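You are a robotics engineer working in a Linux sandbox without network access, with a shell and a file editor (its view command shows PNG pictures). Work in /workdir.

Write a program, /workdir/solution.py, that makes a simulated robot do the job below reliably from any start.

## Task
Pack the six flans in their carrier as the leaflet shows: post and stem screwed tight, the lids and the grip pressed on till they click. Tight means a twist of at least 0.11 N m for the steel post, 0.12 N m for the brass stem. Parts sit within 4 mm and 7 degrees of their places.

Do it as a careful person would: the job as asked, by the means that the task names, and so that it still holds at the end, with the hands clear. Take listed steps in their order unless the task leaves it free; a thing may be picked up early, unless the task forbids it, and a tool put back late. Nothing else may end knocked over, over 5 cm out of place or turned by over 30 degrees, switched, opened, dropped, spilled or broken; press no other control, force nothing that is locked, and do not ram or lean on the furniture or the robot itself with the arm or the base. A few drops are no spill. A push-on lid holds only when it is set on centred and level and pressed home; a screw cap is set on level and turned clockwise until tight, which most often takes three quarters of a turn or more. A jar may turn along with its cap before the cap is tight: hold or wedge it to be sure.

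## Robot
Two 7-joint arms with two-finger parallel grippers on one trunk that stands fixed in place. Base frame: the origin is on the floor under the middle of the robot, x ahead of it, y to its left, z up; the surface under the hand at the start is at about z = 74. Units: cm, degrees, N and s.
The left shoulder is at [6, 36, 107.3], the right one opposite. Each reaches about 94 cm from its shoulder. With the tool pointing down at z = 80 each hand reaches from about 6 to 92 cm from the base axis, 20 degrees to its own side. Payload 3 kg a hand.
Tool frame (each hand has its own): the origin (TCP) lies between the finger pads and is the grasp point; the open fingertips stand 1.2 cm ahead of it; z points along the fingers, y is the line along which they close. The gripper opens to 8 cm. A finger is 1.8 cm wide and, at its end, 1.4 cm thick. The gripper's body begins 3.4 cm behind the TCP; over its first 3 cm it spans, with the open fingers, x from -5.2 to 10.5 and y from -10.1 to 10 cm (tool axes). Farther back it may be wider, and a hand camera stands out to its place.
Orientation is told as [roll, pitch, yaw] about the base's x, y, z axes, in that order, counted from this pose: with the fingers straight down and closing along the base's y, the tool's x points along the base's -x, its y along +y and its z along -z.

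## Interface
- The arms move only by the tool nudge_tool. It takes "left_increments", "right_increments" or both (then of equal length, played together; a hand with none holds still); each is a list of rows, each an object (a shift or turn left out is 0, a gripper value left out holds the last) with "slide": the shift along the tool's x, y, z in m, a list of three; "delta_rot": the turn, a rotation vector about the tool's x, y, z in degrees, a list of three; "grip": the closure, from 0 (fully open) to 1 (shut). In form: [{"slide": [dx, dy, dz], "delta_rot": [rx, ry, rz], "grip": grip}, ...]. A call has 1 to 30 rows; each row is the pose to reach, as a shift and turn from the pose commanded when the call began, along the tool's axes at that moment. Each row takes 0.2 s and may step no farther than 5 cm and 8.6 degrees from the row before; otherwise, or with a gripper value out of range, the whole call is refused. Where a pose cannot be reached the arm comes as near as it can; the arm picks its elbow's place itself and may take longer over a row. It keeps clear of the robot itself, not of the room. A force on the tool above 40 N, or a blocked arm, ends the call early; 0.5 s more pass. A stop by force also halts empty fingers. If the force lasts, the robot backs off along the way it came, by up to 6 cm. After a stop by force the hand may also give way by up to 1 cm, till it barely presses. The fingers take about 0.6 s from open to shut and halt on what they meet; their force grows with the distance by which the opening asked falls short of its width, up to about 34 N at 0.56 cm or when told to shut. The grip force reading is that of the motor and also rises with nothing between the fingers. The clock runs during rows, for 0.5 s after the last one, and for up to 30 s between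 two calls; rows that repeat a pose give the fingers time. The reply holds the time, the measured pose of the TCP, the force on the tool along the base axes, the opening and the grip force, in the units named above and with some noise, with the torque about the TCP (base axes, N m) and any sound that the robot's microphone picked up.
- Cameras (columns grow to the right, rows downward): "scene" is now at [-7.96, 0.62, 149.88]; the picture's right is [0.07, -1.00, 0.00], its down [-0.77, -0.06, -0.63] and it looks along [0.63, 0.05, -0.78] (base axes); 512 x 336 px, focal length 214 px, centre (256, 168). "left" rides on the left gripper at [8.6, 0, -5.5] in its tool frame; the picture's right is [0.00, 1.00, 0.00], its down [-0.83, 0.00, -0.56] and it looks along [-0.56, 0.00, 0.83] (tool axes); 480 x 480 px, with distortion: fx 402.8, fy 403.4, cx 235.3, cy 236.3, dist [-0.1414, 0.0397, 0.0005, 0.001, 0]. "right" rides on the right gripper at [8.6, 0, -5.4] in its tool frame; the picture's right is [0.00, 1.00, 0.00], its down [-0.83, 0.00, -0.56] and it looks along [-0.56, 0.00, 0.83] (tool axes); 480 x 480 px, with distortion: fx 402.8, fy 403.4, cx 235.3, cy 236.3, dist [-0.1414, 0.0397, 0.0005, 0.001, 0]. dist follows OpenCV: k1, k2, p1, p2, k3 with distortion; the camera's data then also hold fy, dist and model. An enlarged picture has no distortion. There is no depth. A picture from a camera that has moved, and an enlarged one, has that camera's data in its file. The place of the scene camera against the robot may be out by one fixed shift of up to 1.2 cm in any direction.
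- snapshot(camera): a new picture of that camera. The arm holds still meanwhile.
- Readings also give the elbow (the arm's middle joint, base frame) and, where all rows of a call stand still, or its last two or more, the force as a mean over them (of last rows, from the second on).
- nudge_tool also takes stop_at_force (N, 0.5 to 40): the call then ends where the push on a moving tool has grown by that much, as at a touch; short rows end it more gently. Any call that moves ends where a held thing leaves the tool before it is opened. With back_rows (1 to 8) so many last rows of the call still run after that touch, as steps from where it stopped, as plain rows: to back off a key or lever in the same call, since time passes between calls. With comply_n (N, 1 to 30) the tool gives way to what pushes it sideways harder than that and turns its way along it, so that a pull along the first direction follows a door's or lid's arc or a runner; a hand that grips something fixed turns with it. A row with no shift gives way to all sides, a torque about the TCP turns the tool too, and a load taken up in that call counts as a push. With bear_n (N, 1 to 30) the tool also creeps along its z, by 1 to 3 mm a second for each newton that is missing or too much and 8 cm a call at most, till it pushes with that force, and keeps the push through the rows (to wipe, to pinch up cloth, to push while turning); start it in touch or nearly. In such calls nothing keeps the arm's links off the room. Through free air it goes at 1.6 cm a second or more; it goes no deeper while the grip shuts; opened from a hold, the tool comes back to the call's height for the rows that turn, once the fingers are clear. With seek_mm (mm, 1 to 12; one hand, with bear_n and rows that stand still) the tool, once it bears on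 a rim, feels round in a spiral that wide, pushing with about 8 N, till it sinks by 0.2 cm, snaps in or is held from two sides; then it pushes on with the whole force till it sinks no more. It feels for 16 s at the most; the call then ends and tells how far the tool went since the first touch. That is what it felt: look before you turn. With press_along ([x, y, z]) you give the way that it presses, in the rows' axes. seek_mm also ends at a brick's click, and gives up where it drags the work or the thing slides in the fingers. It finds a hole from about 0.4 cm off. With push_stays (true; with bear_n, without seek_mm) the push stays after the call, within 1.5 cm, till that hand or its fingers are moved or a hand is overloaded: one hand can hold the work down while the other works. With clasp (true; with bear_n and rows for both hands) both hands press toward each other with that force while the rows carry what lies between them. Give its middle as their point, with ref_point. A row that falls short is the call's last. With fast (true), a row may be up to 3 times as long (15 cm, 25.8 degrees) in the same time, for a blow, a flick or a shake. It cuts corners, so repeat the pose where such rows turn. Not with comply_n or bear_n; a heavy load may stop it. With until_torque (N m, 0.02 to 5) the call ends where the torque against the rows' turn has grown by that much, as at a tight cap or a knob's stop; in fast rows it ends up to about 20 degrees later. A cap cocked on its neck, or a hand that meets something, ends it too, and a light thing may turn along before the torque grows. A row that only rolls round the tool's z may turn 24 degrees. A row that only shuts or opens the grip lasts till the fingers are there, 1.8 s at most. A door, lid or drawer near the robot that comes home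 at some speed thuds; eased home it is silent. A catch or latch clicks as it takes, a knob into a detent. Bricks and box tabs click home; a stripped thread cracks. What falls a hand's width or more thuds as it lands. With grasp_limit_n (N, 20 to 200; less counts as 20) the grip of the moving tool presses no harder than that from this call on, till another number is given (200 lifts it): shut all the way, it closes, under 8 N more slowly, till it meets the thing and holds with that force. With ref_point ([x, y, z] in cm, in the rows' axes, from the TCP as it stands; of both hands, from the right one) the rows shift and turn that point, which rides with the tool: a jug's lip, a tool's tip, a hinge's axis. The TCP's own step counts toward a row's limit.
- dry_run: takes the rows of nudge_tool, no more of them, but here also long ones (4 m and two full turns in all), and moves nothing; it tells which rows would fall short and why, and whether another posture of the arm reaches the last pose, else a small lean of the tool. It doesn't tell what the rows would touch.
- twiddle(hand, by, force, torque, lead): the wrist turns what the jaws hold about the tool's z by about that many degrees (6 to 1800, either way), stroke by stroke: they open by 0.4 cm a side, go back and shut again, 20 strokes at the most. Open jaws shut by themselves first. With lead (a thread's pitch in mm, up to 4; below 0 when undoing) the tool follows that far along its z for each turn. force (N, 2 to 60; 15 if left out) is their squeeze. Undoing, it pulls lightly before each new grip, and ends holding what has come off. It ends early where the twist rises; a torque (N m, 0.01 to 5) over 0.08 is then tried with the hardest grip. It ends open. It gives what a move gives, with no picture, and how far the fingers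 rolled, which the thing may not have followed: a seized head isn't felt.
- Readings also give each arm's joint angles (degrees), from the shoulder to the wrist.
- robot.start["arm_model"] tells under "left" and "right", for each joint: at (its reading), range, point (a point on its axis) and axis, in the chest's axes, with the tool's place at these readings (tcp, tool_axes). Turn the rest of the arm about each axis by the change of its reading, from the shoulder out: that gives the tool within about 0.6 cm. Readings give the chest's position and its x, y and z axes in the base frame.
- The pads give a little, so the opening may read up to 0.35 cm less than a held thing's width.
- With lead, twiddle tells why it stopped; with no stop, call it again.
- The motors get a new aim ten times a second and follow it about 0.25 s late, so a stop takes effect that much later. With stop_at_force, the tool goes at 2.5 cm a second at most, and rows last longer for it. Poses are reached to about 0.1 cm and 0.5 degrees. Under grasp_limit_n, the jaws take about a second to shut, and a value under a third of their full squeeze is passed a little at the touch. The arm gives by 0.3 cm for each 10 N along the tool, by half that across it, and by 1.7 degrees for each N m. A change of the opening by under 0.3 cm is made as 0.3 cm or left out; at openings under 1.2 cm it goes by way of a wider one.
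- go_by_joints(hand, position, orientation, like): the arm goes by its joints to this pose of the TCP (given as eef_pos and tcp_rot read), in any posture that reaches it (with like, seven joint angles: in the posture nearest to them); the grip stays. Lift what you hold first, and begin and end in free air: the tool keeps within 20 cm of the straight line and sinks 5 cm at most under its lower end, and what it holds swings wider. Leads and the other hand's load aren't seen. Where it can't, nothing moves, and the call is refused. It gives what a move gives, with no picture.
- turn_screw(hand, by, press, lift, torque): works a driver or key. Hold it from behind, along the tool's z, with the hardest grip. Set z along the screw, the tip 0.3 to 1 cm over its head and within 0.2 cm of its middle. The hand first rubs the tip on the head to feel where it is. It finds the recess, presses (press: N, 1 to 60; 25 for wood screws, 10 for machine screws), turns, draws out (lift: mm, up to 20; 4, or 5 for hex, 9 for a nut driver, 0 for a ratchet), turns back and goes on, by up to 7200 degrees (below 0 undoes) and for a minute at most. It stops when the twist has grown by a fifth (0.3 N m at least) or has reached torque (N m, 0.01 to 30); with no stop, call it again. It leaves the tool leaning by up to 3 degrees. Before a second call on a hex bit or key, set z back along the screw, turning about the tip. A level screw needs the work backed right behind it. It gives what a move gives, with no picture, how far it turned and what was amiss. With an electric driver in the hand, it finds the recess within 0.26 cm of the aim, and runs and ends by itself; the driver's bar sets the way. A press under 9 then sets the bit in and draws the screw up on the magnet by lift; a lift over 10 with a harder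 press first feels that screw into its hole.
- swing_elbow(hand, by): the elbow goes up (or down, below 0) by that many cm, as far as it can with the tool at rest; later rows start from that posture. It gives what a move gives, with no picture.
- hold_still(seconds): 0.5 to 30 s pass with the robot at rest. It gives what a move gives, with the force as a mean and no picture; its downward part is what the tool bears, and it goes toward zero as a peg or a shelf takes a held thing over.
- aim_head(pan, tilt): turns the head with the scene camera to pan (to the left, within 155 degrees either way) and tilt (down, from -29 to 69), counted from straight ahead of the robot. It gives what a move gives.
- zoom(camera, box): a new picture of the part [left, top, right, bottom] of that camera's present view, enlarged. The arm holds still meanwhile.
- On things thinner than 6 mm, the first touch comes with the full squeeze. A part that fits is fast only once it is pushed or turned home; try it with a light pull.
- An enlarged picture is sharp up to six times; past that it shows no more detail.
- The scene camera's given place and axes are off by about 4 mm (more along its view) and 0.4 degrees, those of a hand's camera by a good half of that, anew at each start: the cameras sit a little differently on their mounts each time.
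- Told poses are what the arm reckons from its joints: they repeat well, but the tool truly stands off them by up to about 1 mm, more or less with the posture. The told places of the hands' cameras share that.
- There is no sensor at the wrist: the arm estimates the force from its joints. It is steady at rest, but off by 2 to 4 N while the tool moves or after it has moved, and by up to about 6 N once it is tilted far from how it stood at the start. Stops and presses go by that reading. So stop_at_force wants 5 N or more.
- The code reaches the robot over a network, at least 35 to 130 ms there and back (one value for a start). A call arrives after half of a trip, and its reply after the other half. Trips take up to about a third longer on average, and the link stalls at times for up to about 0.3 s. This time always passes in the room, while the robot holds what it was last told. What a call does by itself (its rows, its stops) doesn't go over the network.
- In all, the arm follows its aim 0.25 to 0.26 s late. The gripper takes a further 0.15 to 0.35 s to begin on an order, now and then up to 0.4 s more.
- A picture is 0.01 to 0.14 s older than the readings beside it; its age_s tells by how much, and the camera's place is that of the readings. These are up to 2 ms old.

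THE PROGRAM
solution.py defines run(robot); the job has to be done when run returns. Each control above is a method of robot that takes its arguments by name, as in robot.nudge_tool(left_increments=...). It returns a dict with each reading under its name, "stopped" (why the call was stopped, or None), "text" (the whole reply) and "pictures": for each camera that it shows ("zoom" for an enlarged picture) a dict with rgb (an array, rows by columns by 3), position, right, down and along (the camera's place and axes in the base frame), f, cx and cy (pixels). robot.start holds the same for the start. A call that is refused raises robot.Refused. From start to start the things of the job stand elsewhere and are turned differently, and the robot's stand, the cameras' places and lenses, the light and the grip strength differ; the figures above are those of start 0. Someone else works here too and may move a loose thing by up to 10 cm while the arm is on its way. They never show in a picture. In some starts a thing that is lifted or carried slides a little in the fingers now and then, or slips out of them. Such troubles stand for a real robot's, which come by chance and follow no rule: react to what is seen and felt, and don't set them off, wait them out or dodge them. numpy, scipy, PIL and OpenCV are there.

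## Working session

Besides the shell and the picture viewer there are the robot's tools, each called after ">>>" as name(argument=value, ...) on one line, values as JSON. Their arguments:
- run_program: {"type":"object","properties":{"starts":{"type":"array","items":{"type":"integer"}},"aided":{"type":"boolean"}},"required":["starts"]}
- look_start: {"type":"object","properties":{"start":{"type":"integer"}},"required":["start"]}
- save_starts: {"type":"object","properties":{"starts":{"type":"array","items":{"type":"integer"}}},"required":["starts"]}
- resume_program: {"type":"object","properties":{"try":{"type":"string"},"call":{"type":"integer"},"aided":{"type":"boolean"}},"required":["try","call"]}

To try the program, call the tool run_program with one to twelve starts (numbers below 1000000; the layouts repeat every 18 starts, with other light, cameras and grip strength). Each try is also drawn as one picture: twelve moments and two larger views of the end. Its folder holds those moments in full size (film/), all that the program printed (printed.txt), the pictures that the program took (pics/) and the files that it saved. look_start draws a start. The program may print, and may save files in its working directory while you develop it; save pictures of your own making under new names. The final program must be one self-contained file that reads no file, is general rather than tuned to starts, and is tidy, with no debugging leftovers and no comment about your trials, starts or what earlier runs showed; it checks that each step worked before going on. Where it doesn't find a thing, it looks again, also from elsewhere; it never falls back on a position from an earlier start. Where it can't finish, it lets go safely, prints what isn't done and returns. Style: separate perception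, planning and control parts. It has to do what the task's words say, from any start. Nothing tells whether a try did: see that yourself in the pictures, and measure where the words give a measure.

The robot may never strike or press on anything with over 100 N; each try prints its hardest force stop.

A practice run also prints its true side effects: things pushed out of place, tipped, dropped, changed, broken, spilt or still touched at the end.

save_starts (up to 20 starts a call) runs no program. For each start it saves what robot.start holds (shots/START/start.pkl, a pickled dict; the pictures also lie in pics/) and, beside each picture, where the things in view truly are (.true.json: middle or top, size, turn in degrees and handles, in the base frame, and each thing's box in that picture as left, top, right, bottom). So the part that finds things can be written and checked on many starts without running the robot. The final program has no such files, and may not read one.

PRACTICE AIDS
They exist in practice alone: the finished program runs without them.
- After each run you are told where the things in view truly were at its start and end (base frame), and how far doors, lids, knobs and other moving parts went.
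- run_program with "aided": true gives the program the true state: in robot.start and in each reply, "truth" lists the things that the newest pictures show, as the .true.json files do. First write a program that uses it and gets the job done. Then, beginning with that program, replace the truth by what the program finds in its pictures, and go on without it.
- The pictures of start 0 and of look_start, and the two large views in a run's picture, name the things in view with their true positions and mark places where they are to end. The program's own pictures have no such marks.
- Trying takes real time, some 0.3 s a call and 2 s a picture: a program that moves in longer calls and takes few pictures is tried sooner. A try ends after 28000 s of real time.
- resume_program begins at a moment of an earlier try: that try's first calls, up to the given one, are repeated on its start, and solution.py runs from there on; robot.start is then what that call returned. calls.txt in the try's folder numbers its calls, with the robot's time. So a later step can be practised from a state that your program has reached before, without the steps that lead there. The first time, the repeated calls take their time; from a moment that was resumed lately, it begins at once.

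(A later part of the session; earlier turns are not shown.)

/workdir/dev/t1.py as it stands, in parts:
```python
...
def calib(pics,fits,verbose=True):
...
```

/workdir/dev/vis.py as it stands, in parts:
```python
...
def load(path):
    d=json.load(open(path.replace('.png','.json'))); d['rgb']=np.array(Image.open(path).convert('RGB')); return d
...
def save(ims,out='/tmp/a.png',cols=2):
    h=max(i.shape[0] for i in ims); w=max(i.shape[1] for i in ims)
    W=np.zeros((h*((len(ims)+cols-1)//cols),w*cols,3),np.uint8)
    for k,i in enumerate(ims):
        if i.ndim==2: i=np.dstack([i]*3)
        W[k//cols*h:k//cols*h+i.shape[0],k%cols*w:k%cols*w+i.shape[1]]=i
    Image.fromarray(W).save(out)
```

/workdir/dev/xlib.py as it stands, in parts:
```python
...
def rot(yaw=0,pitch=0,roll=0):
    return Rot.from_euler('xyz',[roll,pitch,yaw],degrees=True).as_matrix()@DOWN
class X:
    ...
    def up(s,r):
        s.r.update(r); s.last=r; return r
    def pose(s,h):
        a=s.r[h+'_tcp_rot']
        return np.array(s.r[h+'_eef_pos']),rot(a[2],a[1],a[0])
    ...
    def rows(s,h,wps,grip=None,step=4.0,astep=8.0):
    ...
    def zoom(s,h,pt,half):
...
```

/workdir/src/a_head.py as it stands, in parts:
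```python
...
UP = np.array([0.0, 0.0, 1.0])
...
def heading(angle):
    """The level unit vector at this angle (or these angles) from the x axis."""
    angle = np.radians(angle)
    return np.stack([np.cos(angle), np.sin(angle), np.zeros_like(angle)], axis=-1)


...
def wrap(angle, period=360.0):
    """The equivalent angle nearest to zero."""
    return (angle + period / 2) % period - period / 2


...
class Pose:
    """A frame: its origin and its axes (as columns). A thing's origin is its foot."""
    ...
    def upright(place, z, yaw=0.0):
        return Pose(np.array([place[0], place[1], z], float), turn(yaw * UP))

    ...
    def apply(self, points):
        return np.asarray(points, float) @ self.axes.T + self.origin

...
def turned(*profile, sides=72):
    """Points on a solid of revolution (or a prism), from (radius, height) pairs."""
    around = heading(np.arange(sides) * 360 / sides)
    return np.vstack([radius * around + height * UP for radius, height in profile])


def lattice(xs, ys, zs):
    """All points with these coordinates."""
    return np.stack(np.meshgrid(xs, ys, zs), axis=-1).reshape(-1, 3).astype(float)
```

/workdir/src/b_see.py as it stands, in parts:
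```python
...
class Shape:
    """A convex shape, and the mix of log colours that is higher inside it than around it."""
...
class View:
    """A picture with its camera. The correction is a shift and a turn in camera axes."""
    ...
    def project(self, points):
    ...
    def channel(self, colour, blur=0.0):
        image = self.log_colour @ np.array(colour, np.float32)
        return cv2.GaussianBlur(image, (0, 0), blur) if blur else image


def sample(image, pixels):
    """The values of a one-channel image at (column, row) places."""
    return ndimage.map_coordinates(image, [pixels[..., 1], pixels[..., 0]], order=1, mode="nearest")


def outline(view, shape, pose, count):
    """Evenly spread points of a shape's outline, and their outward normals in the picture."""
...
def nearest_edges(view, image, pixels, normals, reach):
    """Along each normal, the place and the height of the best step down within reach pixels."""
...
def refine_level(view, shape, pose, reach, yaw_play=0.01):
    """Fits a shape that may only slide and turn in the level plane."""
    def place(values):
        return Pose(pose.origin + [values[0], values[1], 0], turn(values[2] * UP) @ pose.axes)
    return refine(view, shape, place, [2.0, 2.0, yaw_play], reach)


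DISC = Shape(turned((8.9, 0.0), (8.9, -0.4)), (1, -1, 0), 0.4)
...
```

View /tmp/a.png

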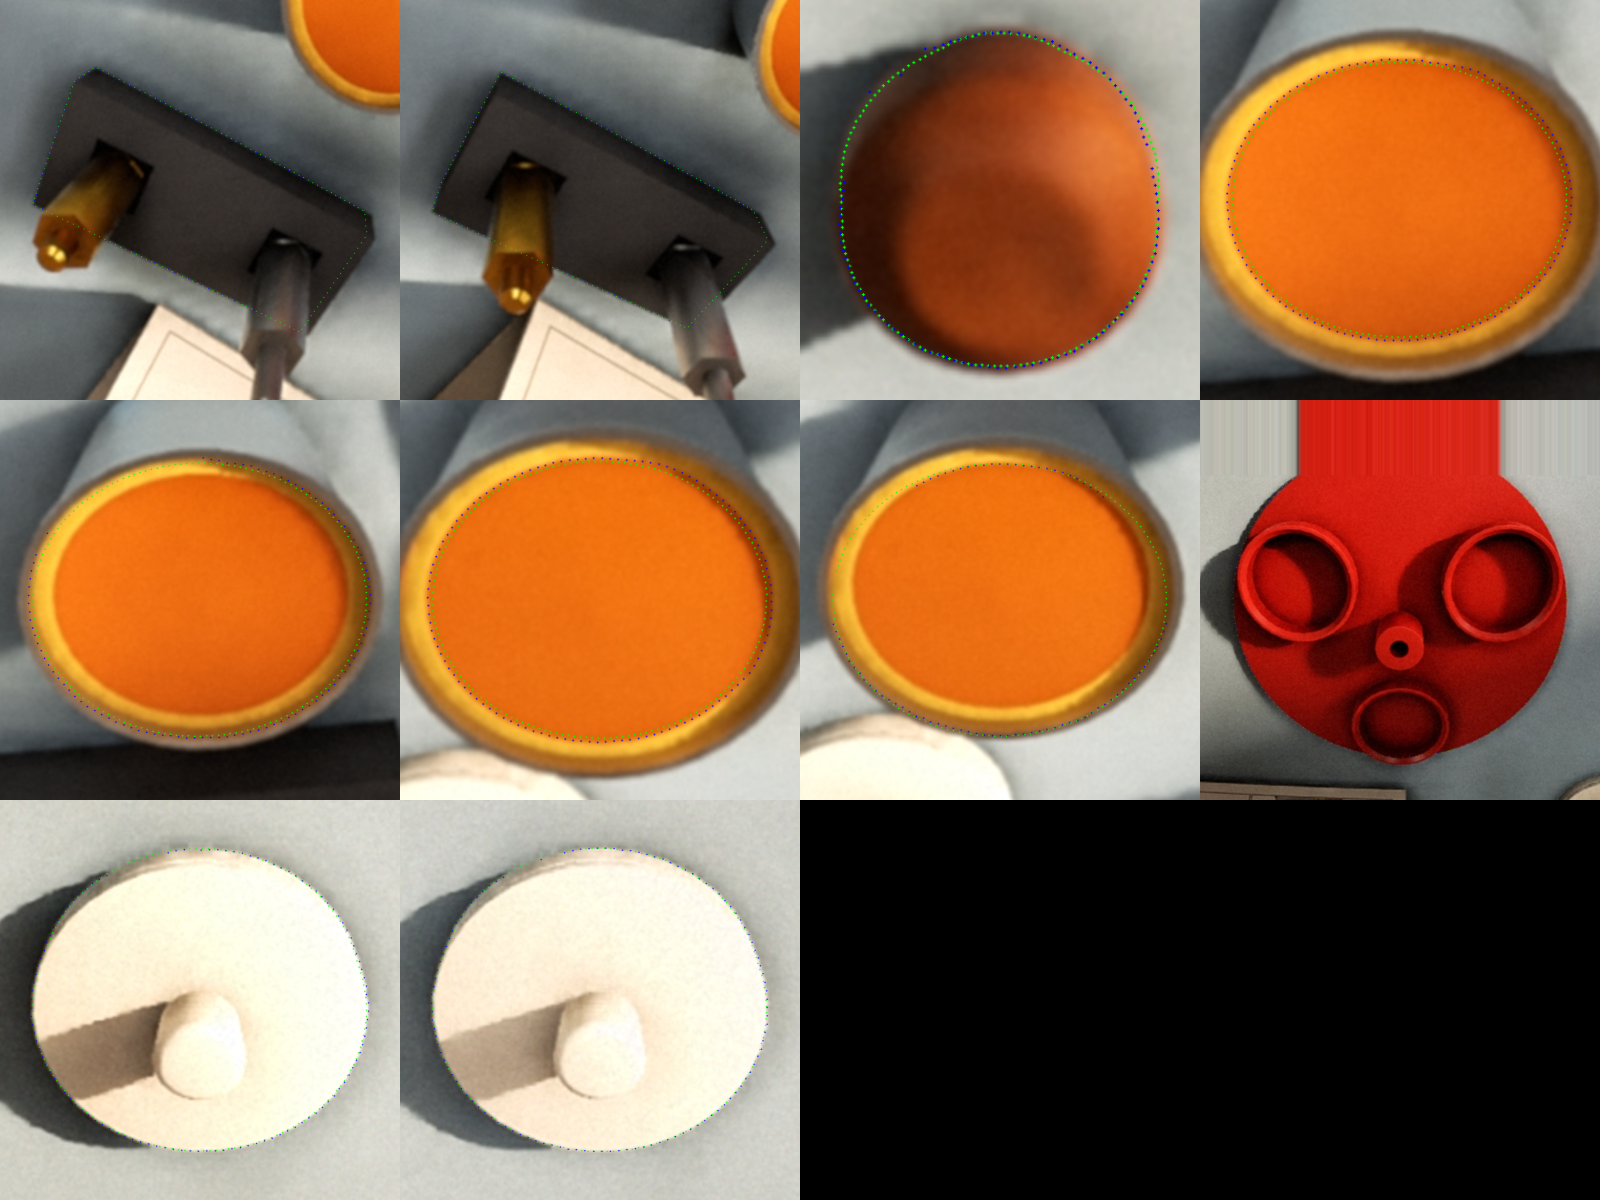

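```bash
cd /workdir && cat > dev/t2.py <<'E'
import sys; sys.argv=sys.argv[:1]
__name__='x'; exec(open('dev/t1.py').read())
np.set_printoptions(suppress=True,precision=3,linewidth=200)
data=[]
for run in ('runs/010_start1','runs/010_start5','runs/010_start15'):
    L=pickle.load(open(run+'/log.pkl','rb')); cor={}; off={}
    for h in ('right','left'):
        es=[e for e in L if e['tag']=='base' and e['hand']==h]; x=np.zeros(9); c=np.array(es[0]['thing']['centre'])
        for it in range(3):
            fits=[refine_level(View(e['pic'],x[:6]),DISC,Pose.upright(c,75.2),0.6) for e in es]
            x=calib([e['pic'] for e in es],fits,it==2)
        calib([e['pic'] for e in es[:3]],fits[:3])
        print([round(f.support,2) for f in fits],[(f.pose.origin-c)[:2].round(2) for f in fits])
        cor[h]=x[:6]; off[h]=np.r_[x[6:8]-c[:2],0]
    for e in L:
        if e['hand']!='scene': e['view']=View(e['pic'],cor[e['hand']]); e['c']=np.array(e['thing']['centre'])+off[e['hand']]; data.append(e)
pickle.dump([{k:v for k,v in e.items() if k!='view'}|{'cam':(e['view'].position,e['view'].axes)} for e in data],open('/tmp/data.pkl','wb'))
def dims(tags,make,d0,col,con,z=74):
    es=[e for e in data if e['tag'] in tags]; d=np.array(d0,float)
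    def p0(e):
        c=e['c']; yaw=e['thing']['yaw']
        if e['tag'] in('post','stem'): return Pose.upright(c+heading(yaw)*(3.2 if e['tag']=='post' else -3.2),z,yaw)
        return Pose.upright(c,z)
    for it in range(5):
        sh=Shape(make(d),col,con); obs=[]
        for e in es:
            v=e['view']; p=p0(e); pts,n=outline(v,sh,p,100)
            ed,dr=nearest_edges(v,v.channel(col),v.project(p.apply(pts)),n,8 if it<2 else 5); k=dr>con*.5
            obs.append((v,p,ed[k],n[k]))
        def res(x):
            P=make(x[:len(d)]); out=[x[len(d):]/0.05*3,(x[:len(d)]-d0)/0.3]
            for i,(v,p,ed,n) in enumerate(obs):
                u=v.project(p.apply(P)+np.r_[x[len(d)+2*i:][:2],0]).astype(np.float32); hull=cv2.convexHull(u)
                out.append([cv2.pointPolygonTest(hull,(float(a),float(b)),True) for a,b in ed])
            return np.concatenate(out)
        r=least_squares(lambda x:res(x-1),np.r_[d,np.zeros(2*len(es))]+1,loss='soft_l1',diff_step=2e-3); d=r.x[:len(d)]-1
    print(tags,col,d,np.median(abs(r.fun)).round(2),(r.x[len(d):]-1).round(2))
dims(['post','stem'],lambda d:lattice(np.linspace(-d[0],d[0],9),np.linspace(-d[1],d[1],5),[0,d[2]]),[5.6,2.4,2],(0,-1,0),.15)
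dims(['mould'],lambda d:turned((d[0],d[1])),[2.3,4.25],(1,-1,0),.1)
dims(['mould'],lambda d:turned((d[0],d[1])),[2.63,4.6],(1,0,-1),.25)
dims(['lid'],lambda d:turned((d[0],0),(d[1],d[2])),[3.2,3.2,.87],(1,0,0),.1)
dims(['grip'],lambda d:turned((d[0],0),(d[1],.8),(d[2],1.6),(d[3],2.2),(d[4],2.7),(d[5],3.2)),[1.3,1.6,1.8,1.8,1.6,1.0],(1,0,-2),.4)
dims(['tier'],lambda d:turned((d[0],0),(d[0],d[1])),[8.9,.4],(1,-1,0),.4)
E
python dev/t2.py
```

```text
  calib [-0.094  0.154  0.214 -0.288 -0.162 -0.099 60.111 -6.035 -0.082] rms 0.54 before 5.07
  calib [-0.143  0.247  0.206 -0.109 -0.059 -0.017 60.106 -6.037  0.052] rms 0.46 before 4.8
[0.68, 0.65, 0.61, 0.5] [array([-0.01, -0.02]), array([ 0.  , -0.04]), array([ 0.01, -0.06]), array([ 0.03, -0.02])]
  calib [ 0.223  0.072 -0.148 -0.082  0.093  0.025 60.096 -5.987 -0.026] rms 0.48 before 4.26
  calib [ 0.243  0.077 -0.138 -0.071  0.05  -0.002 60.094 -5.986 -0.081] rms 0.47 before 4.01
[0.68, 0.72, 0.71, 0.61] [array([-0.01, -0.01]), array([0.01, 0.03]), array([-0.02,  0.02]), array([-0.  ,  0.01])]
  calib [-0.102 -0.05  -0.034 -0.157 -0.108 -0.057 69.709  6.118 -0.053] rms 0.52 before 2.4
  calib [-0.111  0.006 -0.032 -0.043 -0.085 -0.037 69.708  6.113 -0.034] rms 0.51 before 2.29
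[0.72, 0.7, 0.67, 0.56] [array([ 0.01, -0.07]), array([-0.01, -0.11]), array([ 0.  , -0.08]), array([ 0.01, -0.07])]
  calib [-0.018 -0.038 -0.231 -0.042 -0.01   0.002 69.794  6.091 -0.154] rms 0.51 before 1.58
  calib [-0.014 -0.016 -0.234 -0.004 -0.016 -0.002 69.791  6.092 -0.125] rms 0.53 before 1.25
[0.71, 0.74, 0.67, 0.63] [array([ 0.07, -0.13]), array([ 0.11, -0.12]), array([ 0.09, -0.08]), array([ 0.1 , -0.11])]
  calib [-0.127 -0.182 -0.342 -0.113  0.159  0.128 61.288 10.744 -0.259] rms 0.51 before 3.68
  calib [-0.059 -0.11  -0.352  0.025  0.021  0.026 61.293 10.737 -0.159] rms 0.47 before 2.91
[0.73, 0.74, 0.72, 0.71] [array([-0.02,  0.03]), array([-0.01,  0.04]), array([0.  , 0.04]), array([-0.02,  0.07])]
  calib [-0.041  0.119  0.209  0.125  0.059  0.048 61.265 10.714 -0.125] rms 0.56 before 2.02
  calib [ 0.     0.068  0.173 -0.01  -0.025 -0.017 61.265 10.708  0.071] rms 0.54 before 1.6
[0.7, 0.69, 0.72, 0.54] [array([-0.03, -0.02]), array([-0.02,  0.02]), array([-0.06,  0.  ]), array([-0.04,  0.03])]
['post', 'stem'] (0, -1, 0) [5.517 2.378 2.055] 0.3 [ 0.03 -0.09  0.02 -0.01  0.01  0.03 -0.05  0.09  0.09 -0.05 -0.02 -0.09]
['mould'] (1, -1, 0) [2.326 4.393] 0.2 [ 0.05  0.03 -0.   -0.01 -0.06 -0.02 -0.02  0.02  0.   -0.02  0.02  0.01]
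['mould'] (1, 0, -1) [2.662 4.637] 0.39 [ 0.02 -0.01 -0.01 -0.05 -0.06 -0.02 -0.03  0.01  0.01 -0.02  0.02  0.01]
['lid'] (1, 0, 0) [3.208 3.234 0.865] 0.18 [0.04 0.04 0.01 0.02 0.07 0.19 0.09 0.19 0.05 0.   0.02 0.06]
['grip'] (1, 0, -2) [1.282 1.636 1.706 1.761 1.609 0.899] 0.22 [-0.01  0.05  0.    0.14]
['tier'] (1, -1, 0) [8.858 0.425] 0.21 [-0.05 -0.05  0.    0.1   0.02  0.04]
```

```bash
cd /workdir && cat > dev/t3.py <<'E'
import sys; sys.argv=sys.argv[:1]
__name__='x'; exec(open('dev/t1.py').read())
np.set_printoptions(suppress=True,precision=2,linewidth=200)
data=pickle.load(open('/tmp/data.pkl','rb'))
def ring_yaw(view,top,mode):
    image=view.channel((1,0,0)); yaws=np.arange(0,120,0.25)
    centres=top+5.7*heading(yaws[:,None]+[0,120,240])+1.2*UP
    around=heading(np.arange(0,360,10))
    def on(r): return sample(image,view.project(centres[:,:,None]+r*around))
    if mode==0: s=np.tanh((2*on(2.72)-on(2.3)-on(3.15))/0.3)
    if mode==1: s=np.tanh(np.abs(on(2.82)-on(2.98))/0.2)+np.tanh(np.abs(on(2.55)-on(2.4))/0.2)
    if mode==2: s=np.tanh((on(2.8)-on(3.0))/0.2)+np.tanh((on(2.6)-on(2.35))/0.2)
    if mode==3: s=np.tanh((on(2.8)-on(3.0))/0.3)
    s=s.mean((1,2)); k=np.argmax(s)
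    return yaws[k],s[k]-np.max(s[np.abs(wrap(yaws-yaws[k],120))>8]),s[k]
for mode in range(4):
  out=[]
  for e in data:
    if e['tag'] in('base','tier'):
        v=View(e['pic'],np.zeros(6)); v.position,v.axes=e['cam']
        f=refine_level(v,DISC,Pose.upright(e['c'],75.2 if e['tag']=='base' else 74.4),0.3)
        y,m,s=ring_yaw(v,f.pose.origin,mode); out.append((wrap(y-e['thing']['yaw']-90,120),m,s))
  out=np.array(out); print(mode,out[:,0],out[:,1].min(),out[:,2].min())
ims=[]
for e in [e for e in data if e['tag'] in('base','tier')][3::8]:
    v=View(e['pic'],np.zeros(6)); v.position,v.axes=e['cam']
    z=(75.2 if e['tag']=='base' else 74.4)+1.2
    t=np.linspace(-9.5,9.5,500); P=lattice(t,-t,[0]).reshape(500,500,3)+[*e['c'][:2],z]
    u=v.project(P).astype(np.float32); im=cv2.remap(e['pic']['rgb'],u[...,0],u[...,1],cv2.INTER_CUBIC)
    for k in range(3):
        for r in (2.5,2.9):
            for q in 5.7*heading(e['thing']['yaw']+90+120*k)+r*heading(np.arange(0,360,15)):
                cv2.circle(im,(int(round((q[0]+9.5)/19*499)),int(round((-q[1]+9.5)/19*499))),1,(0,255,0),-1)
    ims.append(im)
vis.save(ims,cols=3)
E
python dev/t3.py
```

```text
0 [ 0.    0.    0.    0.5   0.25  0.    0.    0.25  0.    0.5   1.5   0.    1.25  1.    0.25  0.    0.25  0.    0.   -0.25  0.    0.25 -0.25 -0.25 -0.5  -0.5  -0.5 ] 0.49735328555107117 0.634941577911377
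1 [-2.5   0.    1.   -2.5  -2.25 -2.25 -3.   -2.5   0.25  0.5   0.5   0.5   0.5   0.5   0.5   0.5   0.5   0.   -3.   -0.25 -0.25 -2.75 -0.5  -2.75  0.   -3.   -3.  ] 0.14475691318511963 1.02339506149292
2 [ 0.25  0.25  0.25  0.25  0.25  0.25  0.    0.   -0.25  0.5   0.5   0.5   0.75  0.5   0.5   0.25  0.5   0.    0.   -0.25 -0.25  0.   -0.25 -0.25 -0.25 -0.5  -0.5 ] 0.6150128841400146 0.6963282823562622
3 [ 0.    0.25  0.25  0.25  0.25  0.25  0.25  0.25  0.    0.5   0.5   0.5   0.5   0.5   0.5   0.5   0.5   0.    0.   -0.25 -0.25 -0.25 -0.25 -0.25  0.   -0.5  -0.5 ] 0.1046045571565628 0.28051871061325073
```

View /tmp/a.png

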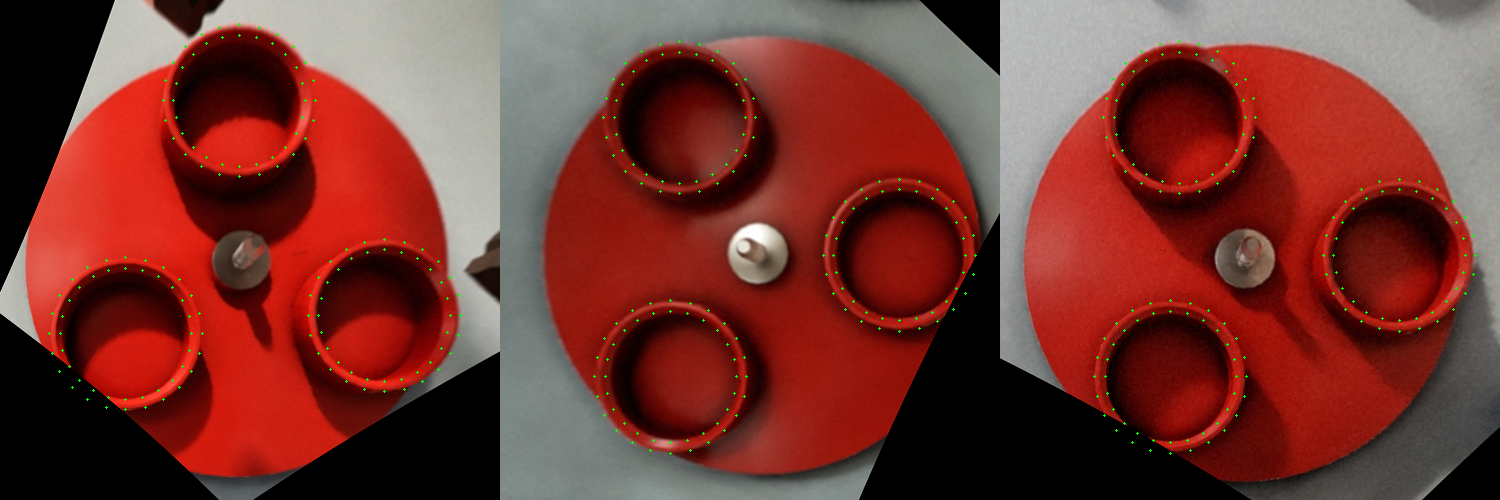

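```bash
cd /workdir && cat > dev/e7.py <<'E'
def run(robot):
    x=X(robot); log=[]
    a=x.rows('left',[([45,52,103],rot())]); b=x.rows('right',[([45,-52,103],rot())]); n=max(len(a),len(b))
    x.up(robot.nudge_tool(left_increments=a+[a[-1]]*(n-len(a)),right_increments=b+[b[-1]]*(n-len(b))))
    r=robot.aim_head(pan=0,tilt=48); print(list(r['pictures']),r['time'])
    wide=View(robot.snapshot(camera='scene')['pictures']['scene'],np.zeros(6))
    regions=[lattice([32,100],[-42,42],[74,76])]+[lattice([cx-24,cx+24],[cy-38,cy+38],[74,80]) for cx in (41,79) for cy in (33,-33)]+[lattice([68,104],[-42,42],[74,102])]
    for P in regions:
        u=wide.project(P); lo,hi=np.clip(u.min(0),0,wide.size),np.clip(u.max(0),0,wide.size)
        r=robot.zoom(camera='scene',box=[int(v) for v in (*lo,*hi)]); p=r['pictures']['zoom']
        log.append(dict(pic=p,truth=r['truth'],box=(*lo,*hi),f=wide.focal[0]))
    pickle.dump(log,open('log.pkl','wb'))
E
cat src/a_head.py src/b_see.py dev/xlib.py dev/e7.py > solution.py
```

```text
(no output)
```

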